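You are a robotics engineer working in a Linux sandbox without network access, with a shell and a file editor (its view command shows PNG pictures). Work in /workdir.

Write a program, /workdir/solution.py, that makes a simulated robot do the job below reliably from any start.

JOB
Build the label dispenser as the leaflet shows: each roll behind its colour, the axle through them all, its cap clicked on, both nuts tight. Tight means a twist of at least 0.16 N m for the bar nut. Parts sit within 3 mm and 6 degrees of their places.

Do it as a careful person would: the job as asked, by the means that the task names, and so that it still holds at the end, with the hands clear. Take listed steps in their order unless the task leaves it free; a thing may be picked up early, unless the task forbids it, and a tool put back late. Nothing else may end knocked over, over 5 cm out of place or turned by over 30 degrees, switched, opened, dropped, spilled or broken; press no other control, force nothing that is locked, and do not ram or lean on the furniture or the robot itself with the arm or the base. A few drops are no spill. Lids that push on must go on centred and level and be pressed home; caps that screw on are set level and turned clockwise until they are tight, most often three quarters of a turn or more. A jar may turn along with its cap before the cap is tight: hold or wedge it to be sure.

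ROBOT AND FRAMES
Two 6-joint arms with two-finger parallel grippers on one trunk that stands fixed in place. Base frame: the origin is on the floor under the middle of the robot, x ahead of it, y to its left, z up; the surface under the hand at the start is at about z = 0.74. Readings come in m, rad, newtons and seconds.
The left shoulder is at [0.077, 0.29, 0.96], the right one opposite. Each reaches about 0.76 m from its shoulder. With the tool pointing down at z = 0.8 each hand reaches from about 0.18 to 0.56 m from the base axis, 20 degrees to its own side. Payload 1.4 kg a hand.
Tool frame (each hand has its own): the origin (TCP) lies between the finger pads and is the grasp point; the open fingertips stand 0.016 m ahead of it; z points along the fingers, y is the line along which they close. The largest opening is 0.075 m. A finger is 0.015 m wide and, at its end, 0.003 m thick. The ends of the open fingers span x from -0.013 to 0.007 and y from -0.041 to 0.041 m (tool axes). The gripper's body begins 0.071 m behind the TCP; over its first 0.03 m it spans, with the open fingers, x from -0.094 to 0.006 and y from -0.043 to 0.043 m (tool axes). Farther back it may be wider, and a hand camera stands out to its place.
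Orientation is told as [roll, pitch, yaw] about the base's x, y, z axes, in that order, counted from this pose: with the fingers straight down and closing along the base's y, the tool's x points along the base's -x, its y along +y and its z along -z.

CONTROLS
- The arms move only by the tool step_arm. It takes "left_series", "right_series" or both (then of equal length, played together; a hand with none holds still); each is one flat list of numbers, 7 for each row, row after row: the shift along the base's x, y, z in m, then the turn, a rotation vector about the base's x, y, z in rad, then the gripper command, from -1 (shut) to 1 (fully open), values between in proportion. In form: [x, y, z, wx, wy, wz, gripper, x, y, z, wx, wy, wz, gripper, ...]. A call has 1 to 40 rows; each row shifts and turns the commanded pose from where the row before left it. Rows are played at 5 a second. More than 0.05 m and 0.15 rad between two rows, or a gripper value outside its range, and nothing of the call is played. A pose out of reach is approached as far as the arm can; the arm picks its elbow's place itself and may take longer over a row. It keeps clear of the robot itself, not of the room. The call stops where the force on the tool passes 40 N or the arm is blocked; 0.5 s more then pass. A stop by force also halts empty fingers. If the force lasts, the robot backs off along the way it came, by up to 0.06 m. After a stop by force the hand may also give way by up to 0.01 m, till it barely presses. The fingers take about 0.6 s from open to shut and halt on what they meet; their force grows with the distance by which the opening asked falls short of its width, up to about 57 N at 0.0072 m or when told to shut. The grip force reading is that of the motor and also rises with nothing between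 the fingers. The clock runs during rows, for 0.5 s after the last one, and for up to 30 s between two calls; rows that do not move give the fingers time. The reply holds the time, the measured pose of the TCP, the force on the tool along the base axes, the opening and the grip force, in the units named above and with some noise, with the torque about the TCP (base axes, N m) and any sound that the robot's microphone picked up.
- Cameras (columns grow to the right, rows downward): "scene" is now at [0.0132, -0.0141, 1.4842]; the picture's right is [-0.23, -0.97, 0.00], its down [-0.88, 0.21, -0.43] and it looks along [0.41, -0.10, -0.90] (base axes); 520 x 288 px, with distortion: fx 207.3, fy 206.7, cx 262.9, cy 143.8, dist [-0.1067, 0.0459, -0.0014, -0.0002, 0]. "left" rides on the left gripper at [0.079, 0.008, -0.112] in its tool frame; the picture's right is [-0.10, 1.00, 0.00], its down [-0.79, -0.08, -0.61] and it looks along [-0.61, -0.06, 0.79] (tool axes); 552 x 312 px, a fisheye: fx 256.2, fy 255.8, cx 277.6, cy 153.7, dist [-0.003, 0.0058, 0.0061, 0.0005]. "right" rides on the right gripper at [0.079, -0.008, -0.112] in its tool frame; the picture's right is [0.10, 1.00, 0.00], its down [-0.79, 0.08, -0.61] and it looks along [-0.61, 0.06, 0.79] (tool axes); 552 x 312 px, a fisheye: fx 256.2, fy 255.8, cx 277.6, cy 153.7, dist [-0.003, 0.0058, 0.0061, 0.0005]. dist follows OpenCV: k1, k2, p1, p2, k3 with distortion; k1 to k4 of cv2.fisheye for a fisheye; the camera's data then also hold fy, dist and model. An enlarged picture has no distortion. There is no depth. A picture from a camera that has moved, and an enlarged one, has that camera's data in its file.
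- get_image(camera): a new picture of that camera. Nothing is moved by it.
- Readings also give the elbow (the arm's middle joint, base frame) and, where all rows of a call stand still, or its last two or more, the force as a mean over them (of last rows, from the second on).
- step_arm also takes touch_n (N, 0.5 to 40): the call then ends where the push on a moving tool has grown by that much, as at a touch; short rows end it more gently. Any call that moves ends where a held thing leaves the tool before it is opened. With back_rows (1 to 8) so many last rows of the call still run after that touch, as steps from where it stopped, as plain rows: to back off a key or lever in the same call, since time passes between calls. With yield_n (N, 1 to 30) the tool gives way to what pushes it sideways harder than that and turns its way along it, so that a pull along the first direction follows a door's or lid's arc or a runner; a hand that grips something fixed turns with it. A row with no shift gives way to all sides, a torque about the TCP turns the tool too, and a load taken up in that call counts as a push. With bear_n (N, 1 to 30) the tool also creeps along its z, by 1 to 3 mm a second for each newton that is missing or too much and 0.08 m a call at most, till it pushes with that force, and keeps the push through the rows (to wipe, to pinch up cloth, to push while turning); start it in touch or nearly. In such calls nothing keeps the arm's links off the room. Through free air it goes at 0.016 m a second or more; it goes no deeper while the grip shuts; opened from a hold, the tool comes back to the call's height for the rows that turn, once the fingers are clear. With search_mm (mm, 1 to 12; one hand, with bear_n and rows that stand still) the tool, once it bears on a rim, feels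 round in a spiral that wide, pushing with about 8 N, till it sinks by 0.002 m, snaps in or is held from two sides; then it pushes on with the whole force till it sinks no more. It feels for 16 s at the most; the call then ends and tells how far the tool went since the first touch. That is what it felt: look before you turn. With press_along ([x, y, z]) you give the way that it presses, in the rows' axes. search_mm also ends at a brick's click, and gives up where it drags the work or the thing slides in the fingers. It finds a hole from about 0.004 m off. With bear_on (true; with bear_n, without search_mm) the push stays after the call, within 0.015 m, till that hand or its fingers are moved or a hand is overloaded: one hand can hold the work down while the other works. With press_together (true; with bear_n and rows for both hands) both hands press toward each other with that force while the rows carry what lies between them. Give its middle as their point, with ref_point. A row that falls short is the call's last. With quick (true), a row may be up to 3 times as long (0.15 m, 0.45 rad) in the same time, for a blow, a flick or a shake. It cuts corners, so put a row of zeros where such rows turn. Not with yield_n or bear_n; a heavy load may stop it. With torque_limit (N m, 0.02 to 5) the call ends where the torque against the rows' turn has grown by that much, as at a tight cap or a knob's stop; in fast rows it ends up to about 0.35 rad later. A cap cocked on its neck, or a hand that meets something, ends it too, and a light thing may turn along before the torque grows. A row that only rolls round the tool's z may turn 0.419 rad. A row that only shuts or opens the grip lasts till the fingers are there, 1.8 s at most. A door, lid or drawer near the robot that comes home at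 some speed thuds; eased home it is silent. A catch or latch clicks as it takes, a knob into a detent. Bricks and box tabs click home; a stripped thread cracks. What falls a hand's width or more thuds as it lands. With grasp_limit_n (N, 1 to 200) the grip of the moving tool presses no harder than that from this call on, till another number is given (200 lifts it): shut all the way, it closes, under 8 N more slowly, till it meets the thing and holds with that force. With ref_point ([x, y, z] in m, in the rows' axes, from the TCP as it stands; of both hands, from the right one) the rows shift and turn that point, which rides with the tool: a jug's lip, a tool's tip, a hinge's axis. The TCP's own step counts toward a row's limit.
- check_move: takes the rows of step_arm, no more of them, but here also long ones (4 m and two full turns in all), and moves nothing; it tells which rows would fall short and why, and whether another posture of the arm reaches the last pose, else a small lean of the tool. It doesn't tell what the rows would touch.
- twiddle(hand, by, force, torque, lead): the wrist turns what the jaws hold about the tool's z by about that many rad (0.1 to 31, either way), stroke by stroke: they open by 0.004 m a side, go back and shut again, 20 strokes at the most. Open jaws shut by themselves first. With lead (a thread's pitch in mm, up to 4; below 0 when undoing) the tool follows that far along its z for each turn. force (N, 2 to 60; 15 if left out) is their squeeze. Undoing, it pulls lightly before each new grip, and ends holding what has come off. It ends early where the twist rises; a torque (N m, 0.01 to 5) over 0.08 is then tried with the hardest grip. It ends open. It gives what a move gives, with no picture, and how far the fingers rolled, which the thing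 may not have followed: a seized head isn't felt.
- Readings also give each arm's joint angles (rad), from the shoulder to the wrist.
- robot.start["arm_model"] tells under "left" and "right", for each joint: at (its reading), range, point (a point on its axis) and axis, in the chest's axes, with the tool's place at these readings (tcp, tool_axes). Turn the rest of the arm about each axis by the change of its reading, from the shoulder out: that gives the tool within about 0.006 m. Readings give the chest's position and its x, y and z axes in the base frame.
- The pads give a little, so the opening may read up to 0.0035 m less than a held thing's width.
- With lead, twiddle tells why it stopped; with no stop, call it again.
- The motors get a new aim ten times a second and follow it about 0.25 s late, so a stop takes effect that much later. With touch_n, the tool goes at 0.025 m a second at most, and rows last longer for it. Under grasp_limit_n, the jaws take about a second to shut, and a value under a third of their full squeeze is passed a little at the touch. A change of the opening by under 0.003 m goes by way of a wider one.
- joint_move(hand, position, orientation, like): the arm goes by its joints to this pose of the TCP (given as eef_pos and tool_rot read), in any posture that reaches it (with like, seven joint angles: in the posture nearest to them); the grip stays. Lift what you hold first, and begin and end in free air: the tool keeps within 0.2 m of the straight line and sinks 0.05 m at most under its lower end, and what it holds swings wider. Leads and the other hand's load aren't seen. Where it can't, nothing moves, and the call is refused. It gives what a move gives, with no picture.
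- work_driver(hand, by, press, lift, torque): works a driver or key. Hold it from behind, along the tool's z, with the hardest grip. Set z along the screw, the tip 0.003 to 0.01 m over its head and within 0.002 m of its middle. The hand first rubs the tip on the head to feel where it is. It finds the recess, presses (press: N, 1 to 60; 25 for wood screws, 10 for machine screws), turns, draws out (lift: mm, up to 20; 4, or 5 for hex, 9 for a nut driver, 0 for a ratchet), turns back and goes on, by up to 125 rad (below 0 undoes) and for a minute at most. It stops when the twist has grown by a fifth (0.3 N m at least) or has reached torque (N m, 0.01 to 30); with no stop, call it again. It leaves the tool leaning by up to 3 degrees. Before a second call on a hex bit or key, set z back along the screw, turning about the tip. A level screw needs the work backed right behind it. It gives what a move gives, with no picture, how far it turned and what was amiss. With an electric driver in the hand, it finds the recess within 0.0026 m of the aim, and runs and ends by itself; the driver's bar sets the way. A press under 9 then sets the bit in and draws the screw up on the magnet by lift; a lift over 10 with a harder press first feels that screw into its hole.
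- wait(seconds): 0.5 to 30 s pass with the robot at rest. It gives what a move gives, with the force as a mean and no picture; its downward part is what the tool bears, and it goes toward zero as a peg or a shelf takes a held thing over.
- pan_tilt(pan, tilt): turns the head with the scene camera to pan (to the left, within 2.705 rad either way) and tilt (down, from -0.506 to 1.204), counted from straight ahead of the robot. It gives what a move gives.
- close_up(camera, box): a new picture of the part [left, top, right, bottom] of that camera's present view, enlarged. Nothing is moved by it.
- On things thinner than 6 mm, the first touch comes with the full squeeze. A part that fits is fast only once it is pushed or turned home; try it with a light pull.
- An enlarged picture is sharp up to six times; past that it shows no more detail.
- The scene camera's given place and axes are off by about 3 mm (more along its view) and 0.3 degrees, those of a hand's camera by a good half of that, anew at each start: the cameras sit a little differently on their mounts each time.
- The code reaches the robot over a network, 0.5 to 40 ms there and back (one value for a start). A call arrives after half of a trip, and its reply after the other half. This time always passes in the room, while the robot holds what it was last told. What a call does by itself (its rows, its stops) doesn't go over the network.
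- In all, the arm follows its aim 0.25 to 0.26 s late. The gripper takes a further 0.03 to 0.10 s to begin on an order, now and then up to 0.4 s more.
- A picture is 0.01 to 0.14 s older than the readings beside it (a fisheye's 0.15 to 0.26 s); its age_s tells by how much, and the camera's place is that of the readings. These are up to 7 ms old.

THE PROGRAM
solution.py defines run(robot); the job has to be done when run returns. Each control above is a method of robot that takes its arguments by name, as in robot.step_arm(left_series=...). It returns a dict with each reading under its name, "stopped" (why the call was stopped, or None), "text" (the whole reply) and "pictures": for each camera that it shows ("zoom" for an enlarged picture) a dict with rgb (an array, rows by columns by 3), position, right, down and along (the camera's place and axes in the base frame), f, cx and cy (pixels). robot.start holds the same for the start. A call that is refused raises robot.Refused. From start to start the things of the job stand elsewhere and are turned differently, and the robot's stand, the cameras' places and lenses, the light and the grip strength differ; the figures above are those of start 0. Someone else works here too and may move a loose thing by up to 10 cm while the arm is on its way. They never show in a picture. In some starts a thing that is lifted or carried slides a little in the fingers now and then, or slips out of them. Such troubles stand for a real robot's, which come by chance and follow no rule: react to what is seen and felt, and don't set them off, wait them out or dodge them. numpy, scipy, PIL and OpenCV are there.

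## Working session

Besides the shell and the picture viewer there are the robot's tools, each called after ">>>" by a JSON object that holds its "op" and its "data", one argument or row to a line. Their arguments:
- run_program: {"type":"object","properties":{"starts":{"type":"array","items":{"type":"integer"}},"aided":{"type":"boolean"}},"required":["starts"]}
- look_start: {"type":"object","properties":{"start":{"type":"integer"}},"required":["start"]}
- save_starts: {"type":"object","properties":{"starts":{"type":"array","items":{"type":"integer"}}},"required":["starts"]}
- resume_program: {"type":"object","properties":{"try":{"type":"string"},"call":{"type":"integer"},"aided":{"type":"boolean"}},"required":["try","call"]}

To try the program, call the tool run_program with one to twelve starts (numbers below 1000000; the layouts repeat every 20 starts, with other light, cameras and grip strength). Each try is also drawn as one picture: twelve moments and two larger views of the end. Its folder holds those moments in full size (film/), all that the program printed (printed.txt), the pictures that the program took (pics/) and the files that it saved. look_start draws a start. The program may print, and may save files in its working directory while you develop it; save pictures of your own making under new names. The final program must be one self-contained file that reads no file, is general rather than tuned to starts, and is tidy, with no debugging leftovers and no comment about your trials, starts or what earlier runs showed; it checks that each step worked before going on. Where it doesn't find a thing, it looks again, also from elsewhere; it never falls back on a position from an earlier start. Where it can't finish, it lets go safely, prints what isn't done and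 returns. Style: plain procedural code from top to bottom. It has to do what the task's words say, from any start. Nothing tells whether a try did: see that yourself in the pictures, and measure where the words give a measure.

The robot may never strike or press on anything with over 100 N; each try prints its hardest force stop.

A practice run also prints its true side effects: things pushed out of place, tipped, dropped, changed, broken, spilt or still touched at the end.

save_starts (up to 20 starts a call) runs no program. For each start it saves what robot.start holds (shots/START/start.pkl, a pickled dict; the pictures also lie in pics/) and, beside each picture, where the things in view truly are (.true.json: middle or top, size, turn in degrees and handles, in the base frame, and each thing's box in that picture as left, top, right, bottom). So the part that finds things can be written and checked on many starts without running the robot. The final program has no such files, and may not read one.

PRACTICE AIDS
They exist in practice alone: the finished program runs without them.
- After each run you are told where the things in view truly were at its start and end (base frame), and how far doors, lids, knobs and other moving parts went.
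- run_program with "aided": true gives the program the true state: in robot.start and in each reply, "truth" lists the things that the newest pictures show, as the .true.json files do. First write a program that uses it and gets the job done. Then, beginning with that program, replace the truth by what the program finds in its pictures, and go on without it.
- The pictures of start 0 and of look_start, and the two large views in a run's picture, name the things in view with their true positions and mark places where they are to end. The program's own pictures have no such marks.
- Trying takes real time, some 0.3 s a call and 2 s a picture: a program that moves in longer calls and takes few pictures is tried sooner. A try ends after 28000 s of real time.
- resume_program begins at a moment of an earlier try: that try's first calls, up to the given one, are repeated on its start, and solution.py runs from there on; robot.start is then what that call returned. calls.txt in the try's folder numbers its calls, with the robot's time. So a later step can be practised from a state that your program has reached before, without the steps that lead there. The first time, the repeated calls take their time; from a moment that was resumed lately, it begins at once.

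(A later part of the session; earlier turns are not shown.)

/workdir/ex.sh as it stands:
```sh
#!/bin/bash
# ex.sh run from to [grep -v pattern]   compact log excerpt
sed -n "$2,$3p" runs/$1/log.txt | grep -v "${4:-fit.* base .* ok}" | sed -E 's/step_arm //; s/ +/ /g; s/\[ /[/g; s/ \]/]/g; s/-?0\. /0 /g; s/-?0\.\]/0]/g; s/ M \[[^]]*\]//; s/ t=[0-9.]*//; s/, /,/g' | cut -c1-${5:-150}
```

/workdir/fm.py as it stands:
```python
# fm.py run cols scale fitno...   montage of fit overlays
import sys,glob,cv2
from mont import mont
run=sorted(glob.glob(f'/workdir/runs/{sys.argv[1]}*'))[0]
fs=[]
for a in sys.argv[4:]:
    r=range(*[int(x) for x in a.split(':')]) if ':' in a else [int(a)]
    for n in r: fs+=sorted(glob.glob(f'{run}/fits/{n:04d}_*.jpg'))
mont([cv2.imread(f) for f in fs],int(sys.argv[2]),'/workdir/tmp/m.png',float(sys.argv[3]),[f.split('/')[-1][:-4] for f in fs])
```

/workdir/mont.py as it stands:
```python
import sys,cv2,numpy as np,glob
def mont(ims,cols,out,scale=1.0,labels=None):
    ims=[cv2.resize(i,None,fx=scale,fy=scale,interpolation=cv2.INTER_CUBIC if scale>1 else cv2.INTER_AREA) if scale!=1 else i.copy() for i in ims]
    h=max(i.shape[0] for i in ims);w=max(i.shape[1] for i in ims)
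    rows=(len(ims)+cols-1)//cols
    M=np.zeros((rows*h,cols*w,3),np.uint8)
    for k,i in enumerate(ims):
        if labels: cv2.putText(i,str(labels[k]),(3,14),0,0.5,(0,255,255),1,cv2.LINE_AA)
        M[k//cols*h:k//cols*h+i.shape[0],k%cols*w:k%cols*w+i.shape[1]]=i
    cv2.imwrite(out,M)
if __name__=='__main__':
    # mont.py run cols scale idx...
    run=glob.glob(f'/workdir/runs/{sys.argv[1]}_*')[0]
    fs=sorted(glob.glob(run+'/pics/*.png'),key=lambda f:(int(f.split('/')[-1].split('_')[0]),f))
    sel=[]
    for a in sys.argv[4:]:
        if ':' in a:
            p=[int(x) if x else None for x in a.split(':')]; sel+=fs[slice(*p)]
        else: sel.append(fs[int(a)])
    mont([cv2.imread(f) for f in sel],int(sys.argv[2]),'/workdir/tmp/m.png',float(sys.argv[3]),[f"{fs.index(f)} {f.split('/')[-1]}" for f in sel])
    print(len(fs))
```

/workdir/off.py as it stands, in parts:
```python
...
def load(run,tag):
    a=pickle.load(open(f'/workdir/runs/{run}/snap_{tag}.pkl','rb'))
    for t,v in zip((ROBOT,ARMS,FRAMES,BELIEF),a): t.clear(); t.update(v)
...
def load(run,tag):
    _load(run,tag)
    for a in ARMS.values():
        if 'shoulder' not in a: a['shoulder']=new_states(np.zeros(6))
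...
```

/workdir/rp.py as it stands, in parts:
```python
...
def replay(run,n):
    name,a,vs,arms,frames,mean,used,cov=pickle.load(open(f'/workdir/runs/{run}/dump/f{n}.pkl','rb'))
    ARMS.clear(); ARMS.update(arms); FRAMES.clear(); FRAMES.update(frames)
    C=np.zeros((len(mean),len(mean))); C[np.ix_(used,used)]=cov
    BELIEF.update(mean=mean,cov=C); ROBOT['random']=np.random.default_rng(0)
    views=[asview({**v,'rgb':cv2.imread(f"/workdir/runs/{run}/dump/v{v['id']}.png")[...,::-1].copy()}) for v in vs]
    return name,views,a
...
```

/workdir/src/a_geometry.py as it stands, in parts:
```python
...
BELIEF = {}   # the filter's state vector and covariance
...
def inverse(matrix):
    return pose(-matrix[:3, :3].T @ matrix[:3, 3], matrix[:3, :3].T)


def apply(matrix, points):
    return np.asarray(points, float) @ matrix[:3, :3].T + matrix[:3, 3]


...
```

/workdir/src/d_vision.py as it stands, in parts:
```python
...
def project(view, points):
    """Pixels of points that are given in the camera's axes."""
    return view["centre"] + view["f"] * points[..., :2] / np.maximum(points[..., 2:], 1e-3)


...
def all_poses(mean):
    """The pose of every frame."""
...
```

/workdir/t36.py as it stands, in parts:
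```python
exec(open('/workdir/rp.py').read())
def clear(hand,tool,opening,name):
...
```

```bash
cd /workdir && ./ex.sh 027_start76 128 225 "zzz" 170
```

```text
#30 right n=17 d=[106.29 -68.67 -14.31 -35.34 -11.02 121.51] p [0.468,-0.05,0.8724] F [-4.0,-3.8,-0.9] gap 0.0325 
 fit90 bar ['r'] ok 1 130 2.06 moved [2. 0.9 -3.7 0 -0.9 0]
#32 right n=5 d=[0.6 -2.02 -68.87 -0.62 -1.69 0.44] p [0.4695,-0.0539,0.8046] F [-0.4,-1.0,2.0] gap 0.0325 
>> steer right . . 0.003
 fit91 bar ['r'] ok 0.985 135 1.79 moved [-0.5 2.9 -0.8 0.3 -0.4 0.3]
#34 right n=2 d=[-1.23 4.44 -1.86 0.41 -0.45 0.06] p [0.4673,-0.0498,0.8022] F [-1.6,-1.3,0.9] gap 0.0325 
 fit92 bar ['r'] ok 0.947 131 1.81 moved [-0.5 2.4 -0.6 0.2 -0.3 0.1]
 steer -> 2.26
#36 right n=5 d=[0.25 2.25 -30.11 0.56 -0.46 0] p [0.4679,-0.0475,0.7743] F [0.2,0.2,2.3] gap 0.0325 
>> steer right . . 0.0015 2
 fit93 bar ['r'] ok 0.752 137 1.53 moved [0.8 0.3 -1.6 0.2 0 0.1]
#38 right n=2 d=[0.17 -0.8 -3.86 0.02 0.43 -0.15] p [0.468,-0.0487,0.7691] F [-4.4,-3.6,2.3] gap 0.0325 
 fit94 bar ['r'] ok 0.757 136 1.44 moved [0.7 -0.6 -0.9 0 -0.1 -0.2]
 steer -> 0.94
#40 right n=2 d=[0 0 0 0 0 0] {'grasp_limit_n': 200} p [0.4683,-0.0482,0.7689] F [-4.7,-3.2,2.7] gap 0.0156 
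#41 right n=8 d=[0 0 95.76 0 0 0] p [0.4688,-0.0483,0.8601] F [0.8,1.0,-3.6] gap 0.0156 
>> place right [-52. 0 7.6 0 0 0]
#42 right n=2 d=[0 0 5.05 0 0 0] p [0.4684,-0.0489,0.865] F [-1.5,-0.1,-4.1] gap 0.0156 
#43 right n=9 d=[-187.95 -4.12 -0.15 -0.46 12.9 -0.02] p [0.2806,-0.0517,0.867] F [2.8,2.3,-2.3] gap 0.0156 
>> watch left
#44 left n=13 d=[-18.56 -305.57 2.33 -13.39 -42.39 -80.03] p [0.2265,0.1801,0.9771] F [0.8,-0.3,2.5] gap 0.075 
 fit95 base ['l'] ok 0.921 355 0.835 moved [0 1.1 0.2 0.2 0.2 0.1]
 fit96 base ['r'] ok 0.988 252 0.833 moved [0.4 -0.5 1. 0 0 -0.1]
 fit97 bar ['r','l','s'] ok 0.827 364 3.77 moved [-0.1 -3.7 6.4 -0.2 -0.3 -0.1]
 at [0.03 -2.36 81.61 0.02 -0.29 0.31]
#49 right n=4 d=[-0.45 2.95 -53.93 -0.04 0.35 -0.24] p [0.2794,-0.0479,0.8157] F [0.5,-0.6,-0.3] gap 0.0156 
>> steer right . . 0.0008 3
 fit98 base ['r'] ok 0.955 224 0.688 moved [-0.4 0.6 0.2 0 0.1 0.2]
 fit99 bar ['r'] ok 0.762 63 0.557 moved [0 0 -0.2 0.1 -0.1 0]
 at [-0.7 0.81 30.4 0.33 -0.13 -0.25]
#51 right n=3 d=[0.7 -0.77 -6.43 -0.33 0.13 0.25] p [0.2791,-0.0495,0.8088] F [-2.5,-3.0,-0.4] gap 0.0156 
 fit100 base ['r'] ok 0.924 211 1.6 moved [0.9 -0.8 0.1 0 0 -0.1]
 fit101 bar ['r'] ok 0.82 61 0.181 moved [0 0 0 0 0 0]
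 at [-1.57 -0.29 23.27 -0.13 0.17 -0.25]
#53 right n=2 d=[1.54 0.28 0.73 0.13 -0.17 0.25] p [0.2803,-0.0496,0.8087] F [-2.0,-2.7,-1.0] gap 0.0156 
 fit102 base ['r'] ok 0.981 210 1.81 moved [0.7 -0.9 0 0 0 -0.1]
 fit103 bar ['r'] ok 0.803 61 0.407 moved [0 0 -0.1 0 0 0]
 at [-1.31 0.05 23.29 -0.07 0.16 -0.22]
#55 right n=2 d=[1.28 -0.06 0.71 0.07 -0.16 0.22] p [0.2827,-0.0483,0.8087] F [0.6,1.2,-1.0] gap 0.0156 
 fit104 base ['r'] ok 0.951 205 1.51 moved [0.5 -0.5 -0.1 0 0 0.1]
 fit105 bar ['r'] ok 0.77 61 0.42 moved [0 0 0 0 0 0]
 at [1. 1.85 23.68 0.33 -0.1 0.27]
 steer -> 2.06
>> feel_along right . 0.029679562907618744
#57 right n=3 d=[-0.02 0.03 -4. 0 0 0] p [0.2826,-0.0489,0.8059] F [-3.2,-1.9,0.6] gap 0.0156 
#58 right n=3 d=[-0.02 0.03 -4. 0 0 0] p [0.2834,-0.0488,0.8042] F [-1.0,1.4,6.8] gap 0.0156 
#59 right n=3 d=[-0.02 0.03 -4. 0 0 0] p [0.2831,-0.0491,0.8032] F [-0.1,1.9,17.2] gap 0.0156 
#60 right n=2 d=[0.02 -0.04 4.72 0 0 0] p [0.2827,-0.0485,0.8039] F [-1.9,-1.4,6.6] gap 0.0156 
 feel_along -> True
 fit106 base ['r'] ok 0.99 195 0.685 moved [-0.2 -0.2 -0.3 0 0.1 -0.1]
 fit107 bar ['r'] ok 0.783 60 0.411 moved [0 0 0 0 0 0]
 at [1.7 1.34 19.33 0.37 -0.25 0.49]
#62 right n=4 d=[0 0 26.67 0 0 0] p [0.2828,-0.0495,0.8258] F [0.8,-0.1,-3.6] gap 0.0156 
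 fit108 base ['r'] ok 0.991 231 0.994 moved [0.3 -0.4 0.7 0 0 0]
 fit109 bar ['r','l','s'] ok 0.829 363 1.31 moved [0 0.1 0.1 0 0.1 0]
 at [1.65 0.42 40.45 0.21 0.03 0.54]
#66 right n=2 d=[-2.29 0.35 -12.82 -0.2 0.02 -0.39] p [0.2811,-0.0494,0.8164] F [-1.0,-1.1,-0.5] gap 0.0156 
>> steer right . . 0.0008 3
 fit110 base ['r'] ok 0.987 224 1.18 moved [-0.7 0.8 -0.1 0 0 0.2]
 fit111 bar ['r'] ok 0.845 58 0.223 moved [0 0 0 0 0 0]
 at [0.53 -0.19 31.37 0.06 0.09 -0.03]
#68 right n=3 d=[-0.54 0.2 -7.38 -0.05 -0.09 0.03] p [0.2794,-0.0485,0.8084] F [-0.3,-2.4,0.0] gap 0.0156 
 fit112 base ['r'] ok 0.981 213 0.561 moved [-0.2 0.5 0.1 0 0 0.1]
 fit113 bar ['r'] ok 0.793 58 0.297 moved [0 0 -0.1 0 0 0]
 at [-0.97 0.57 23.23 0.26 -0.15 0.08]
#70 right n=2 d=[0.99 -0.54 0.75 -0.26 0.15 -0.08] p [0.2811,-0.0485,0.8092] F [-2.6,-3.4,-1.0] gap 0.0156 
 fit114 base ['r'] ok 0.981 208 2.26 moved [1. -1.4 0.1 -0.1 0 -0.2]
 fit115 bar ['r'] ok 0.828 58 0.217 moved [0 0 0 0 0 0]
 at [-0.16 1.45 24.13 0.23 -0.05 0.16]
#72 right n=2 d=[0.18 -1.42 -0.15 -0.23 0.05 -0.16] p [0.281,-0.049,0.8089] F [-0.8,-0.1,0.1] gap 0.0156 
 fit116 base ['r'] ok 0.981 208 1.32 moved [0.3 -0.6 0 0 0 -0.1]
 fit117 bar ['r'] ok 0.81 58 0.236 moved [0 0 0 0 0 0]
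 at [-0.55 1.21 23.77 0.24 -0.03 -0.07]
 steer -> 1.31
>> feel_along right . 0.029770681323650898
#74 right n=3 d=[-0.02 0.04 -4. 0 0 0] p [0.2804,-0.0508,0.8052] F [0.0,0.4,0.4] gap 0.0156 
#75 right n=3 d=[-0.02 0.04 -4. 0 0 0] p [0.2805,-0.051,0.8029] F [0.2,1.3,3.3] gap 0.0156 
#76 right n=3 d=[-0.02 0.04 -4. 0 0 0] p [0.2812,-0.0506,0.7992] F [-1.5,-2.0,3.3] gap 0.0156 
#77 right n=3 d=[-0.02 0.04 -4. 0 0 0] p [0.2814,-0.0506,0.7938] F [0.1,-0.5,1.7] gap 0.0156 
#78 right n=3 d=[-0.02 0.04 -4. 0 0 0] p [0.2813,-0.0505,0.7897] F [-3.0,-3.1,2.8] gap 0.0156 
#79 right n=3 d=[-0.02 0.04 -4. 0 0 0] p [0.2813,-0.0502,0.7887] F [-2.8,-3.8,9.5] gap 0.0156 
#80 right n=2 d=[0.01 -0.02 2.11 0 0 0] p [0.2815,-0.0503,0.7891] F [-2.1,-2.1,5.5] gap 0.0156 
 feel_along -> True
 fit118 base ['r'] ok 0.958 165 0.45 moved [0.1 0.1 -0.1 0 0 0]
 fit119 bar ['r'] ok 0.678 59 0.418 moved [0 0 0 0 0 0]
 at [0.21 -0.47 4.29 -0.34 0.07 -0.14]
#82 right n=6 d=[0 0 41.71 0 0 0] p [0.2809,-0.0509,0.8265] F [0.6,0.3,-2.7] gap 0.0156 
 fit120 base ['r'] ok 0.99 204 1.17 moved [-0.2 -0.1 0.8 0 0 0]
 fit121 bar ['r','l','s'] ok 0.814 366 1.76 moved [0 -0.1 1.4 -2.1 -0.2 0]
 at [-0.12 -1.95 41.9 -2.54 0.02 -0.2]
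#86 right n=2 d=[-0.1 2.35 -14.76 2.62 0 0.12] p [0.2804,-0.0493,0.8137] F [1.7,2.1,-2.1] gap 0.0156 
>> steer right . . 0.0008 3
 fit122 base ['r'] ok 0.978 179 1.5 moved [1.4 -0.9 0 0 -0.1 -0.2]
 fit123 bar ['r'] ok 0.657 70 0.85 moved [0 0 0.2 -0.1 0 0]
 at [-1.55 -0.07 29.92 -0.49 -0.1 -0.13]
#88 right n=3 d=[1.55 0.04 -5.88 0.49 0.1 0.13] p [0.2823,-0.0489,0.8088] F [-0.3,0.0,-0.3] gap 0.0156 
 fit124 base ['r'] ok 0.966 204 0.619 moved [-0.4 0.2 -0.2 0 0.1 0]
 fit125 bar ['r'] FAIL 0.629 70 0.452 moved [0 0 0 0 0 0]
```

```bash
cd /workdir && ./ex.sh 027_start76 226 492 "zzz" 170 | grep "^ at\|feel_along ->\|PRINT\|steer ->\|>> put\|>> take\|sits\|bar \['r','l" | tr '\n' ';' | sed 's/; feel_along/\n feel_along/g' | cut -c1-700
```

```text
 fit126 bar ['r','l','s'] ok 0.871 371 1.38 moved [0 0.1 -0.4 0.1 0 0]; at [1.01 0.06 25.04 0.17 -0.39 0.04]; fit129 bar ['r','l','s'] ok 0.863 372 0.843 moved [0 -0.2 -0.1 0 0 0]; at [0.87 -0.09 23.64 0.24 -0.03 -0.09]; fit132 bar ['r','l','s'] ok 0.866 372 0.643 moved [0 0.1 0 0 0 0]; at [0.76 -0.13 23.68 0.21 -0.05 -0.09]; steer -> 0.78
 feel_along -> True; at [0.41 0.37 5.31 0.06 0.02 -0.04]; fit136 bar ['r','l','s'] ok 0.828 379 0.752 moved [0 -0.1 -0.2 0.1 0 0]; at [1.43 2.19 40.25 0.16 0 -0.03]; at [0.3 0.79 30.96 -0.15 0.11 0]; at [-0.84 -0.65 24.42 -0.04 0.09 -0.02]; at [-0.98 -0.77 23.71 -0.11 0.12 -0.05]; fit145 bar ['r','l','s'] ok 0.873 371 0.598 moved [0 0.1 0 0 0 0]; at [-0.23 0.22 23.45 -0.02 0.1 -0.04]; steer -> 0.31
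 feel_along -> True; at [0.06 -1.07 5.22 -0.08 0.1 -0.02];PRINT Trying again: the bar does not go into its seat.;>> put_in bar [-52. 0 7.6 0 0 0]; sits bar False [0.32 1.06 77.57 -0.07 0 0.16]; fit149 bar ['r','l','s'] ok 0.789 393 1.28 moved [0 -0.3 0.3 0 0 0]; at [0.9 -0.08 79.35 0.08 -0.05 -0.04]; fit152 bar ['r','l','s'] ok 0.852 372 0.654 moved [0 0.1 -0.2 -0.1 0 0]; at [-0.32 -1.48 31.16 0.05 -0.1 -0.02]; at [0.16 -0.76 23.2 -0.07 -0.08 0]; steer -> 0.77
 feel_along -> True; at [0.41 -0.22 5.26 0.04 -0.15 -0.01]; fit158 bar ['r','l','s'] ok 0.831 378 0.9 moved [0 0.2 0.2 0 0 0]; at [0.18 -0.38 40.73 -0.15 -0.01 -0.05]; at [-0.14 -0.86 31.31 -0.06 -0.12 -0.03]; at [0.75 0.39 23.89 -0.06 -0.15 -0.01]; at [-0.52 0.45 22.93 0.11 0.14 -0.06]; steer -> 0.67
 feel_along -> True; at [-0.42 0.26 5.2 0.09 -0.05 -0.02]; fit168 bar ['r','l','s'] ok 0.832 381 0.831 moved [0 0.1 0.1 0 0 0]; at [-0.45 -0.75 41.21 -0.03 0.11 -0.12]; at [0.05 -0.12 30.95 0.15 -0.04 -0.12]; at [-0.09 -0.15 24.14 0.11 -0.03 -0.09]; steer -> 0.18
 feel_along -> True; at [-0.16 0.34 5.19 0.09 -0.02 -0.13]; fit176 bar ['r','l','s'] ok 0.823 378 0.973 moved [0 -0.1 0.1 0.1 0 0]; at [0.57 2.03 41.08 0.18 0.02 -0.16]; fit179 bar ['r','l','s'] ok 0.844 379 1.17 moved [0 -0.1 -0.3 -0.2 0 0]; at [-0.42 0.57 30.82 0.2 -0.1 -0.17]; at [-0.58 -0.19 24.3 -0.3 0.25 0.17]; steer -> 0.6
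 feel_along -> True; at [-0.5 -1.47 4.98 -0.22 0.25 0.18];PRINT Trying again: the bar does not go into its seat.;>> put_back
 feel_along -> False;>> put_in bar [-52. 0 7.6 0 0 0]; sits bar False [187.15 -3.1 -15.35 -1.32 -12.9 -0.57];>> take bar .; steer -> 1.48; steer -> 0.85; fit191 bar ['r','l','s'] ok 0.843 402 1.57 moved [-0.1 -0.5 1.6 -0.5 0.3 -0.1]; at [-1.6 -0.05 75.93 -0.37 0.05 -0.14]; at [0.59 1.74 32.88 0.6 0.06 -0.39]; at [0.38 -0.3 22.58 0 -0.03 -0.02]; steer -> 0.71
 feel_along -> True; at [0.32 -0.62 0.61 -0.12 0.09 0.07]; fit199 bar ['r','l','s'] ok 0.938 454 1.92 moved [0.1 0.2 -2.4 0.2 0.2 0.1]; sits bar True [0.37 -0.4 -1.71 0.06 0.28 0.15]; sits nut 2 False [158.07 135.7 -40.9 -0.03 -0.14 -0.09];
```

```bash
cd /workdir && ./ex.sh 027_start80 130 153 "zzz" 170; ./ex.sh 027_start80 178 410 "zzz" 170 | grep "^ at\|feel_along ->\|PRINT\|steer ->\|>> put\|>> take\|sits\|bar \['r','l" | tr '\n' ';' | sed 's/; feel_along/\n feel_along/g' | cut -c1-700
```

```text
SNAP s0 call 29 wall 211 cpu 29
>> put_in bar [-52. 0 7.6 0 0 0]
 sits bar False [188.66 0.09 -13.62 0.08 -0.29 0.04]
>> plan_route bar [-52. 0 7.6 0 0 0] . . . 0.0
 plan right 0.35 False from [467.73 -100.87 779.79 -4.66 -4.8 90.06] to [280.39 -101.32 793.48 0 0 90.12] 12.5
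>> take bar .
#30 right n=21 d=[89.68 -51.74 -30.09 -39.3 -2.9 142.22] p [0.4664,-0.0966,0.8677] F [-4.5,-3.3,-0.9] gap 0.0317 
 fit98 bar ['r'] ok 1 124 1.06 moved [0.1 -1.5 -2.9 -0.2 0.2 0]
#32 right n=5 d=[-1.06 0.35 -62.9 -0.52 -0.05 0.75] p [0.4651,-0.0965,0.805] F [0.3,0.4,1.2] gap 0.0317 
>> steer right . . 0.003
 fit99 bar ['r'] ok 1 126 0.142 moved [-0.1 -0.1 -0.2 0 0 0]
 steer -> 0.34
#34 right n=5 d=[0.33 -0.08 -30.57 0.09 -0.08 0.25] p [0.4662,-0.0975,0.7747] F [-1.2,0.1,1.5] gap 0.0317 
>> steer right . . 0.0015 2
 fit100 bar ['r'] ok 0.722 126 1.39 moved [0.8 -1.8 -0.8 0 0.1 -0.2]
 fit101 bar ['r'] ok 0.714 126 1.02 moved [0.8 -2.2 -0.8 0 0.1 -0.2]
 fit102 bar ['r'] ok 0.714 126 0.8 moved [0.8 -4.5 -0.6 0.5 0 -0.2]
 steer -> 0.74
#36 right n=2 d=[0 0 0 0 0 0] {'grasp_limit_n': 200} p [0.466,-0.0977,0.7746] F [0.3,0.1,1.4] gap 0.0155 
#37 right n=7 d=[0 0 89.58 0 0 0] p [0.4655,-0.0978,0.8587] F [2.3,1.7,1.0] gap 0.0 stopped in row 7 (right hand): the held thing left the tool; the commanded pose is now
PRINT Trying again: the bar slipped out of the right hand.
>> withdraw
#38 right n=2 d=[0 0 0 0 0 0] p [0.4655,-0.0978,0.8587] F [0.0,0.1,-1.0] gap 0.0119 
>> put_in bar [-52. 0 7.6 0 0 0]
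 steer -> 1.91; steer -> 1.75; fit129 bar ['r','l','s'] ok 0.827 352 4.72 moved [0.1 -1.6 8.5 -0.2 0.2 0]; at [2.06 -1.74 82.35 -0.28 0.29 0.29]; fit132 bar ['r','l','s'] ok 0.814 354 1.19 moved [0 -0.2 -0.1 0.2 0.1 0]; at [-0.74 -0.49 30.24 0.19 0.01 -0.01]; fit135 bar ['r','l','s'] ok 0.793 358 1.24 moved [0 0.1 0.1 0 0 0]; at [-0.13 0.38 24.77 0.2 -0.02 0.01]; steer -> 0.39
 feel_along -> True; at [-0.51 0.12 5.14 0.12 -0.2 0.05]; fit139 bar ['r','l','s'] ok 0.813 353 1.21 moved [0 0.2 -0.1 0.1 0 0]; at [-0.19 0.27 40.79 0.18 -0.16 0.05]; fit142 bar ['r','l','s'] ok 0.736 363 4.41 moved [0 -0.5 -0.7 0 0 0]; fit143 bar ['r','l','s'] ok 0.736 368 4.2 moved [0 -0.8 -1.1 0 0 0]; fit144 bar ['r','l','s'] ok 0.747 368 4.24 moved [0 -0.9 -1.1 0 0 0]; at [-0.44 0.09 30.3 0.34 -0.43 0.11]; fit147 bar ['r','l','s'] ok 0.791 364 1.44 moved [0 0.3 0.2 0 0 0]; at [-0.87 0.43 24.32 -0.18 0.14 0.1]; at [-0.59 0.1 23.23 -0.18 0.19 0]; steer -> 0.58
 feel_along -> True; fit152 bar ['r','l','s'] ok 0.818 330 1.75 moved [0 0.2 0.5 0 0 0]; at [0.26 0.19 5.07 -0.25 0.16 -0.14]; fit154 bar ['r','l','s'] ok 0.844 360 0.706 moved [0 -0.2 -0.4 0 0 0]; at [0.62 -0.71 41.51 -0.18 0.21 -0.11]; fit157 bar ['r','l','s'] ok 0.818 358 0.527 moved [0 0 0 0.1 0 0]; at [1.1 -0.06 29.72 0.19 -0.11 -0.08]; fit160 bar ['r','l','s'] ok 0.793 358 1.01 moved [0 0.1 0.1 0 0 0]; at [-0.46 -0.96 24. 0.03 -0.02 -0.01]; at [-0.06 -0.25 23.81 0.06 -0.01 0.04]; steer -> 0.27
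 feel_along -> True; fit165 bar ['r','l','s'] ok 0.794 359 0.935 moved [0 -0.1 0 0.4 0 0]; at [0.63 2.13 19.65 0.4 -0.22 0.01]; fit167 bar ['r','l','s'] ok 0.841 359 1.06 moved [0 0 -0.6 0 0 0]; at [0 2.67 41.26 0.13 0.05 0.11]; fit170 bar ['r','l','s'] ok 0.843 362 1.22 moved [0 0.1 0 0 0 0]; at [-1.14 1.49 30.69 0.26 -0.05 0.12]; at [-0.72 0.24 22.82 -0.08 0.28 0.01]; steer -> 0.73
 feel_along -> True; fit175 bar ['r','l','s'] ok 0.802 328 1.57 moved [0 0.1 0.4 -0.1 0 0]; at [0.37 -0.87 4.6 -0.11 0.1 -0.15];PRINT Trying again: the bar does not go into its seat.;>> put_back
 feel_along -> True;>> put_in bar [-52. 0 7.6 0 0 0]; sits bar False [190.5 -5.52 -14.02 0.4 -12.81 0.95];>> take bar .; steer -> 2.05; steer -> 0.47; fit185 bar ['r','l','s'] ok 0.808 375 2.53 moved [0 4.3 2.5 -1. 0.1 0]; at [1.52 3.93 76.84 -1.08 -0.04 0.53]; fit188 bar ['r','l','s'] ok 0.827 398 1.33 moved [0 0.2 -0.2 0.1 0 0]; at [0.82 1.77 30.5 0.4 -0.1 -0.21]; fit191 bar ['r','l','s'] ok 0.81 394 0.782 moved [0 0.1 -0.2 0.1 0 0]; at [-0.53 0.3 23.79 0.15 0.16 -0.2]; steer -> 0.58
 feel_along -> True; at [-0.36 -1.17 -0.24 0.01 0.13 -0.11]; fit195 bar ['r','l','s'] ok 0.897 523 0.902 moved [0.3 0.3 -1. 0.7 -0.5 0.1]; sits bar True [-0.07 -0.89 -1.22 0.69 -0.36 -0.01]; sits nut 2 False [144.46 147.91 -40.25 -0.07 -0.06 -0.2];
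```

```bash
cd /workdir && ./ex.sh 027_start80 172 202 "zzz" 150; python fm.py 027_start76 3 0.8 90 91 92 93 94 99
```

```text
>> take bar .
#52 right n=15 d=[215.39 382.05 -103.41 -8.14 -8.71 91.45] p [0.4673,-0.0962,0.8608] F [3.8,3.1,0.1] gap 0.032 
 fit116 bar ['r'] ok 1 129 1.94 moved [1.4 -0.2 -3.7 -0.2 -0.6 0.1]
#54 right n=4 d=[-1.71 -0.42 -59.36 -0.27 -0.62 0.18] p [0.466,-0.0961,0.8023] F [-1.0,-0.5,1.5] gap 0.032 
>> steer right . . 0.003
 fit117 bar ['r'] ok 0.962 131 1.66 moved [0.1 2.9 0.4 0.4 -0.5 0.2]
 steer -> 1.91
#56 right n=5 d=[-0.46 1.86 -30.61 0.43 -0.71 0.02] p [0.4654,-0.0954,0.772] F [-0.2,-0.3,1.7] gap 0.032 
>> steer right . . 0.0015 2
 fit118 bar ['r'] FAIL 0.479 144 1.5 moved [0 0 0 0 0 0]
 fit119 bar ['r'] ok 0.792 144 2.53 moved [2.2 -1.5 -3.8 0 0 -0.2]
 fit120 bar ['r'] ok 0.779 136 1.51 moved [2.3 -2.2 -4.6 0.5 -0.4 -0.1]
#58 right n=2 d=[1.57 -1.24 -4.11 -0.11 0.25 -0.28] p [0.4661,-0.096,0.768] F [-3.1,-2.1,2.2] gap 0.032 
 fit121 bar ['r'] ok 0.735 151 1.27 moved [0.7 -0.6 -0.6 0.1 -0.2 -0.1]
 fit122 bar ['r'] ok 0.718 149 2.04 moved [0.9 -3.4 -1.4 -0.4 -0.3 -0.2]
 fit123 bar ['r'] ok 0.727 143 0.972 moved [0.9 -5.2 -1.2 -0.2 -0.5 -0.1]
#60 right n=2 d=[1.6 -0.98 -0.73 0.08 -0.07 -0.24] p [0.4667,-0.0974,0.7676] F [-5.0,-1.1,3.2] gap 0.032 
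 fit124 bar ['r'] ok 0.716 148 1.32 moved [0.2 -1.3 -0.7 0 0 -0.2]
 fit125 bar ['r'] ok 0.701 147 0.915 moved [0.2 -1.5 -0.9 -0.1 -0.1 -0.2]
 fit126 bar ['r'] ok 0.757 144 1.12 moved [0.4 -6.4 -1.2 -0.4 0 -0.2]
 steer -> 1.75
#62 right n=2 d=[0 0 0 0 0 0] {'grasp_limit_n': 200} p [0.4678,-0.0971,0.7669] F [-4.8,-2.2,3.8] gap 0.0155 
#63 right n=8 d=[0 0 96.51 0 0 0] p [0.4674,-0.0967,0.8591] F [0.3,0.8,-3.9] gap 0.0155 
>> place right [-52. 0 7.6 0 0 0]
#64 right n=9 d=[-192.22 0.45 2.68 -0.5 13.05 -0.95] p [0.2771,-0.0961,0.8629] F [2.6,2.5,-2.1] gap 0.0155 
>> watch left
#65 left n=11 d=[127.66 -313.13 -5.83 -22.46 -30.02 -47.46] p [0.3771,0.1733,0.9607] F [-2.3,-0.5,-2.5] gap 0.0749 
 fit127 base ['l'] ok 0.909 386 0.92 moved [0.1 1.2 -2.4 0.1 0.3 0.2]
 fit128 base ['r'] ok 0.94 235 1.24 moved [0.8 -0.7 1.4 0 -0.2 -0.2]
 fit129 bar ['r','l','s'] ok 0.827 352 4.72 moved [0.1 -1.6 8.5 -0.2 0.2 0]
 at [2.06 -1.74 82.35 -0.28 0.29 0.29]
```

View /workdir/tmp/m.png

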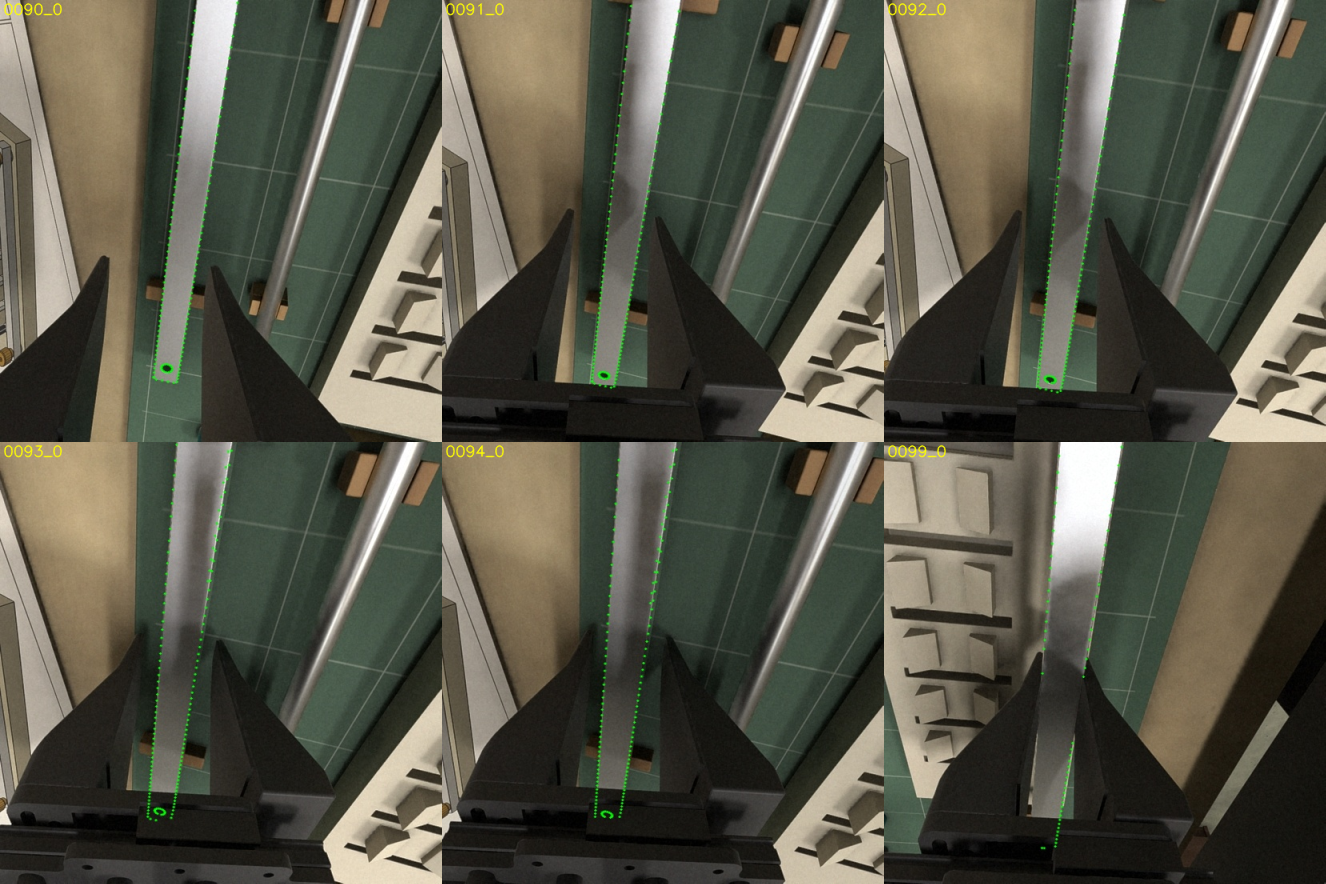

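```bash
cd /workdir && cat rp.py; cat > t41.py <<'EOF'
exec(open('/workdir/rp.py').read())
ims=[]
for spec in sys.argv[1:]:
    run,n=spec.split('/'); load(run,'s0'); name,views,a=replay(run,int(n)); v=views[0]; P=all_poses(BELIEF['mean']); h=v['camera'].split()[0]
    im=np.ascontiguousarray((np.clip((v['rgb'][...,::-1]/255.)**0.5,0,1)*255).astype(np.uint8))
    for z,col in ((-0.071,(0,0,255)),(-0.066,(0,255,255)),(-0.062,(255,255,0))):
        px=project(v,apply(inverse(P[v['camera']])@P[h],[(0.007,-0.048,z),(0.007,0.048,z)]))
        cv2.polylines(im,[px.astype(np.int32)],False,col,1)
    ims.append(im[250:])
mont(ims,2,'tmp/m.png')
EOF
python t41.py 027_start76/93 027_start80/119 027_start80/102 027_start76/92; grep "^STROKE\|PRINT" runs/027_start76/log.txt | sed -E 's/ +/ /g; s/(\.[0-9]{5})[0-9]*/\1/g' | cut -c1-100
```

```text
# replay of dumped fits:  rp.py run cols scale fitno...
exec(open('/workdir/off.py').read())
def replay(run,n):
    name,a,vs,arms,frames,mean,used,cov=pickle.load(open(f'/workdir/runs/{run}/dump/f{n}.pkl','rb'))
    ARMS.clear(); ARMS.update(arms); FRAMES.clear(); FRAMES.update(frames)
    C=np.zeros((len(mean),len(mean))); C[np.ix_(used,used)]=cov
    BELIEF.update(mean=mean,cov=C); ROBOT['random']=np.random.default_rng(0)
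    views=[asview({**v,'rgb':cv2.imread(f"/workdir/runs/{run}/dump/v{v['id']}.png")[...,::-1].copy()}) for v in vs]
    return name,views,a
if __name__=='__main__' and len(sys.argv)>4 and sys.argv[0].endswith('rp.py'):
    ims=[];labs=[]
    for spec in sys.argv[4:]:
        run,n=(spec.split('/') if '/' in spec else (sys.argv[1],spec))
        name,views,a=replay(run,int(n))
        b=where(name); s=fit(name,views,0.0)
        print(n,name,round(s,2),FRAMES[name].get('match'),mm(difference(where(name),b)))
        for v in views:
            base=(np.clip((v['rgb'][...,::-1]/255.)**0.6,0,1)*255).astype(np.uint8)
            if os.environ.get('MAT'): base[v['mat']]=base[v['mat']]//2+np.array([100,0,100],np.uint8)
            im,_=draw(v,name,np.ascontiguousarray(base)); ims.append(im); labs.append(f'{n} {s:.2f}')
    mont(ims,int(sys.argv[2]),'/workdir/tmp/m.png',float(sys.argv[3]),labs)
PRINT Trying again: the bar does not go into its seat.
PRINT Trying again: the bar does not go into its seat.
STROKE False 0.08 0.00599 [-0.04 -0.03 5.99 0.04 -0.07 0. ]
STROKE False 0.07 0.00534 [-0.04 -0. 5.35 0.08 -0.47 0. ]
STROKE False 0.05 0.00488 [-0.04 -0.02 4.89 0.05 -0.24 -0. ]
STROKE False 0.01 0.00438 [-0.05 -0.03 4.39 0.13 -0.36 0. ]
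STROKE False 0.05 0.00366 [-0.03 -0.04 3.67 0.11 -0.11 0. ]
STROKE False 0.05 0.00318 [-0.07 0.02 3.18 -0.01 -0.29 -0. ]
STROKE False 0.06 0.00258 [-0.08 0.02 2.59 -0.08 -0.33 -0. ]
STROKE False 0.04 0.00199 [-0.05 -0.02 2. -0.12 -0.06 -0. ]
STROKE False 0.04 0.00147 [-0.08 -0.01 1.48 -0.06 -0.08 -0. ]
STROKE False 0.05 0.00080 [-0.06 0.01 0.8 -0.13 0.14 -0. ]
STROKE True 0.3 0.00053 [ 0.14 -0.04 0.53 0.03 0.39 0. ]
STROKE False 0.03 0.00602 [ 0.01 -0.04 6.03 -0.19 -0.05 0. ]
STROKE False 0.02 0.00567 [-0.02 -0.05 5.68 -0.21 -0.26 -0. ]
STROKE False 0.05 0.00509 [ 0.04 -0.02 5.09 -0.1 -0.2 0. ]
STROKE False 0.08 0.00465 [ 0.04 0.01 4.65 -0.45 -0.28 0. ]
STROKE False 0.08 0.00396 [ 0.08 0.01 3.96 -0.27 -0.36 -0. ]
STROKE False 0.06 0.00343 [-0. -0.02 3.43 -0.5 -0.16 0. ]
STROKE False 0.04 0.00282 [ 0.01 0. 2.82 -0.27 -0.35 0. ]
STROKE False 0.01 0.00212 [ 0.01 -0.03 2.12 -0.4 0.02 0. ]
STROKE False 0.01 0.00175 [ 0. -0.02 1.76 -0.44 -0.24 -0. ]
STROKE False 0.02 0.00107 [ 0.02 0. 1.07 -0.17 -0.26 -0. ]
STROKE True 0.2 0.00048 [0.06 0.04 0.48 0.23 0.07 0. ]
STROKE True 0.2 0.00042 [-0.1 -0.02 0.43 -0.14 -0.13 0. ]
STROKE True 0.19 0.00038 [-0.09 0.01 0.38 -0.17 -0.08 -0. ]
STROKE True 0.13 0.00046 [-0.06 -0.01 0.47 -0.04 -0.11 0. ]
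STROKE True 0.17 0.00038 [-0.04 -0.02 0.39 0.03 0.07 0. ]
STROKE True 0.16 0.00044 [-0.09 -0.01 0.45 -0.18 -0.2 -0. ]
STROKE True 0.17 0.00041 [-0.07 -0.01 0.41 -0.25 -0.25 -0. ]
STROKE True 0.17 0.00044 [-0.06 -0. 0.44 -0.14 -0.46 0. ]
STROKE True 0.19 0.00033 [-0.08 -0.03 0.34 -0.17 -0.02 -0. ]
STROKE True 0.17 0.00032 [-0.09 -0.03 0.33 -0.02 -0.14 0. ]
STROKE True 0.2 0.00030 [-0.08 0. 0.3 -0.09 -0.12 0. ]
STROKE True 0.16 0.00044 [-0.09 -0.01 0.45 -0.04 -0.19 0. ]
STROKE True 0.2 0.00052 [-0.09 -0.02 0.53 0.08 -0.34 0. ]
STROKE True 0.17 0.00039 [-0.12 -0.01 0.4 -0.08 -0.45 0. ]
STROKE True 0.19 0.00042 [-0.07 -0.04 0.42 -0.09 -0.4 0. ]
STROKE True 0.2 0.00046 [-0.08 0.03 0.46 -0.12 -0.55 0. ]
STROKE True 0.19 0.00044 [-0.12 -0.04 0.44 0.03 0.07 0. ]
STROKE True 0.14 0.00037 [-0.11 -0.02 0.38 0.03 -0.22 0. ]
STROKE True 0.18 0.00042 [-0.08 -0.01 0.42 0.08 -0.24 0. ]
STROKE True 0.21 0.00032 [-0.06 0.01 0.32 -0.2 -0.41 0. ]
PRINT Trying again: the nut 1 does not get tight.
STROKE True 0.42 0.00015 [-0.06 0.04 0.15 -0.12 -0.05 0. ]
PRINT The dispenser is built.
```

View /workdir/tmp/m.png

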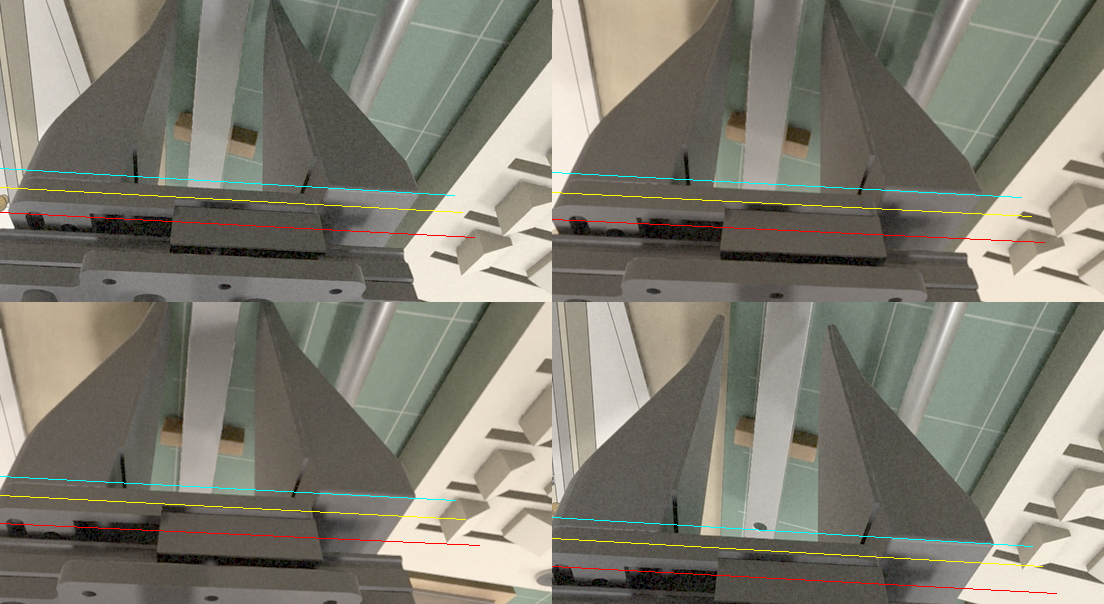

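```bash
cd /workdir && f=runs/027_start76/log.txt; n=$(grep -n "^STROKE True" $f | sed -n 2p | cut -d: -f1); sed -n "$((n-16)),$((n+34))p" $f | grep "^#\|^STROKE" | sed -E 's/step_arm //; s/ +/ /g; s/\[ /[/g; s/ t=[0-9.]*//; s/, /,/g; s/-?0\. /0 /g' | cut -c1-260; echo; sed -n "1268,1325p" $f | grep "^#\|^STROKE" | tail -7| sed -E 's/step_arm //; s/ +/ /g; s/\[ /[/g; s/ t=[0-9.]*//; s/, /,/g; s/-?0\. /0 /g' | cut -c1-260; grep -h "^STROKE True" runs/02[57]*/log.txt | awk '{printf "%s ", $3}'
```

```text
STROKE False 0.02 0.0010743542027571995 [0.02 0 1.07 -0.17 -0.26 0 ]
#507 right n=2 d=[-0.37 0.25 0.73 0.56 0.2 0 ] p [0.2803,-0.178,0.806] F [0.6,1.2,-2.9] M [0.0,-0.02,-0.04] gap 0.0358 
#508 right n=29 d=[-1.26 -3.48 -0.26 5.19 1.51 208.48] p [0.2783,-0.1817,0.8066] F [0.6,0.0,0.6] M [0.03,0.04,-0.01] gap 0.0358 
#510 right n=2 d=[2.5 0.58 -0.75 0.76 -0.08 0.4 ] p [0.2808,-0.1824,0.8065] F [1.9,1.5,-1.0] M [-0.03,-0.03,-0.01] gap 0.0358 
#512 right n=2 d=[0 0 0 0 0 0.] {'grasp_limit_n': 42} p [0.2812,-0.1826,0.8062] F [1.5,2.5,0.4] M [-0.21,0.13,-0.04] gap 0.0227 
#513 right n=29 d=[1.23 3.36 -0.36 -5.06 -1.53 -208.48] {'torque_limit': 0.2,'grasp_limit_n': 42} p [0.2786,-0.1791,0.8073] F [1.1,1.8,-0.9] M [-0.14,-0.06,-0.1] gap 0.0228 stopped in row 17 (right hand): the torque grew by the amount asked; the commanded pose
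#514 right n=5 d=[0.26 0.28 -0.16 -0.36 -0.09 -14.89] p [0.28,-0.1798,0.8073] F [-2.5,-1.1,0.6] M [0.18,-0.03,0.2] gap 0.0228 
#515 right n=2 d=[0 0 0 0 0 0.] p [0.28,-0.1797,0.8072] F [0.9,1.1,-1.3] M [0.0,0.02,0.05] gap 0.0358 
STROKE True 0.2 0.0004823486104099106 [0.06 0.04 0.48 0.23 0.07 0 ]
#517 right n=12 d=[-0.07 -0.06 -0.27 0.22 -0.81 11.63] p [0.279,-0.179,0.8069] F [-0.7,-1.4,0.1] M [0.02,0.01,-0.01] gap 0.0358 
#518 right n=17 d=[0.31 -3.39 -1.93 2.89 1.13 119.13] p [0.2794,-0.1836,0.8045] F [1.3,1.3,-1.8] M [0.0,0.0,-0.02] gap 0.0358 
#520 right n=2 d=[0.83 2.04 0.47 -0.21 0.1 0.42] p [0.2812,-0.181,0.8054] F [-1.8,-2.1,-0.7] M [0.04,0.02,-0.01] gap 0.0358 
#522 right n=2 d=[-1.4 0.09 -0.82 -0.34 0.32 0.38] p [0.2801,-0.1804,0.8048] F [-0.1,-0.8,0.1] M [0.03,0.01,0.0] gap 0.0358 
#524 right n=2 d=[0 0 0 0 0 0.] {'grasp_limit_n': 42} p [0.2792,-0.1811,0.8046] F [1.3,1.1,0.6] M [-0.01,0.09,0.0] gap 0.0229 
#525 right n=29 d=[1.21 3.38 -0.35 -5.25 -1.55 -208.48] {'torque_limit': 0.2,'grasp_limit_n': 42} p [0.2796,-0.1813,0.8047] F [1.4,2.9,0.5] M [0.03,-0.01,-0.14] gap 0.0229 stopped in row 2 (right hand): the torque grew by the amount asked; the commanded pose i
#526 right n=5 d=[-0.25 0.24 0.38 -0.38 -0.17 -14.89] p [0.2797,-0.1811,0.8052] F [-2.7,-2.4,-0.4] M [-0.07,0.02,0.2] gap 0.0228 
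#527 right n=2 d=[0 0 0 0 0 0.] p [0.2791,-0.181,0.8049] F [3.0,0.6,-1.1] M [-0.03,0.01,0.04] gap 0.0358 
STROKE True 0.2 0.00042577836243479217 [-0.1 -0.02 0.43 -0.14 -0.13 0 ]
#529 right n=16 d=[0.67 0.1 0.59 -0.09 -0.31 16.16] p [0.2794,-0.1808,0.8046] F [-0.4,-0.5,0.9] M [-0.01,0.02,-0.05] gap 0.0358 
#530 right n=1 d=[0 0 0 0 0 0.] p [0.2794,-0.1808,0.8047] F [-0.4,0.0,0.5] M [-0.01,0.0,0.0] gap 0.0358 
#532 right n=2 d=[0 0 0 0 0 0.] {'grasp_limit_n': 42} p [0.2795,-0.1812,0.8045] F [-3.0,-1.2,0.9] M [0.12,-0.16,0.0] gap 0.0229 
#533 right n=29 d=[1.24 3.31 -0.36 -5.18 -1.51 -208.48] {'torque_limit': 0.2,'grasp_limit_n': 42} p [0.2798,-0.181,0.8047] F [1.8,2.5,0.3] M [-0.03,-0.06,-0.13] gap 0.0229 stopped in row 2 (right hand): the torque grew by the amount asked; the commanded pose i
#534 right n=5 d=[-0.25 0.24 0.38 -0.37 -0.17 -14.89] p [0.2788,-0.1798,0.805] F [-2.0,-1.6,0.7] M [-0.05,0.07,0.19] gap 0.0228 
#535 right n=2 d=[0 0 0 0 0 0.] p [0.2791,-0.1794,0.8051] F [-0.1,-0.8,0.8] M [-0.04,0.0,0.02] gap 0.0358 
STROKE True 0.19 0.00038434094306522004 [-0.09 0.01 0.38 -0.17 -0.08 0 ]
#537 right n=16 d=[1.03 -1.85 0.24 0.56 0.22 16.97] p [0.28,-0.1814,0.8045] F [1.8,1.9,-0.9] M [-0.01,-0.04,-0.02] gap 0.0358 
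#538 right n=1 d=[0 0 0 0 0 0.] p [0.28,-0.1814,0.8045] F [1.9,1.5,-0.7] M [0.03,0.03,-0.01] gap 0.0358 

#719 left n=11 d=[79.44 -15.02 -104.68 -12.6 17.59 73.68] p [0.3056,0.1621,0.8686] F [-1.2,1.6,-0.4] M [-0.02,0.04,-0.04] gap 0.0212 
#721 left n=3 d=[0.72 0.58 -23.07 -0.66 0.15 0.25] p [0.3076,0.1638,0.8454] F [-1.0,-0.9,0.2] M [0.04,0.03,0.02] gap 0.0212 
#723 left n=4 d=[-1.47 0.01 -29.22 -0.5 0.1 -0.33] p [0.3069,0.1642,0.8267] F [-0.3,-0.6,2.4] M [0.06,0.02,0.01] gap 0.0212 left hand out of reach,approached as far as the arm can: row 3 (row 3: the arm would meet the robot's body; short by 0.008 m and 0.0 rad
#725 left n=3 d=[1.38 -0.79 -9. -0.37 -0.5 -0.04] p [0.3069,0.1642,0.8266] F [-0.7,-0.1,2.5] M [0.05,0.0,0.05] gap 0.0212 left hand out of reach,approached as far as the arm can: row 1 (row 1: the arm would meet the robot's body; short by 0.004 m and 0.0 rad)
#727 left n=3 d=[1.36 -0.85 -8.91 -0.39 -0.62 -0.07] p [0.3068,0.1642,0.8266] F [-0.1,-0.5,1.5] M [0.04,0.0,0.02] gap 0.0212 left hand out of reach,approached as far as the arm can: row 1 (row 1: the arm would meet the robot's body; short by 0.005 m and 0.0 ra
#729 left n=2 d=[0 0 0 0 0 0.] {'grasp_limit_n': 200} p [0.3063,0.1636,0.8255] F [-2.4,1.1,1.7] M [0.07,0.01,0.03] gap 0.0043 
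#730 left n=8 d=[0 0 97.17 0 0 0 ] p [0.3067,0.1634,0.9229] F [1.0,0.7,-1.8] M [-0.01,-0.04,0.0] gap 0.0043 
0.16 0.26 0.22 0.22 0.17 0.19 0.23 0.2 0.22 0.25 0.17 0.19 0.24 0.23 0.25 0.29 0.21 0.21 0.24 0.24 0.23 0.24 0.24 0.24 0.21 0.23 0.26 0.23 0.23 0.29 0.18 0.26 0.23 0.21 0.23 0.29 0.35 0.26 0.27 0.23 0.27 0.26 0.33 0.33 0.32 0.32 0.3 0.28 0.25 0.3 0.28 0.25 0.26 0.27 0.32 0.19 0.31 0.18 0.25 0.3 0.21 0.36 0.24 0.32 0.23 0.31 0.31 0.32 0.24 0.3 0.33 0.37 0.33 0.3 0.2 0.2 0.19 0.13 0.17 0.16 0.17 0.17 0.19 0.17 0.2 0.16 0.2 0.17 0.19 0.2 0.19 0.14 0.18 0.21 0.42 0.21 0.26 0.24 0.32 0.38 0.36 0.17 0.23 0.28 0.26 0.27 0.25 0.23 0.24 0.23 0.26 0.31 0.23 0.32 0.23 0.25 0.28 0.19 0.24 0.24 0.28 
```

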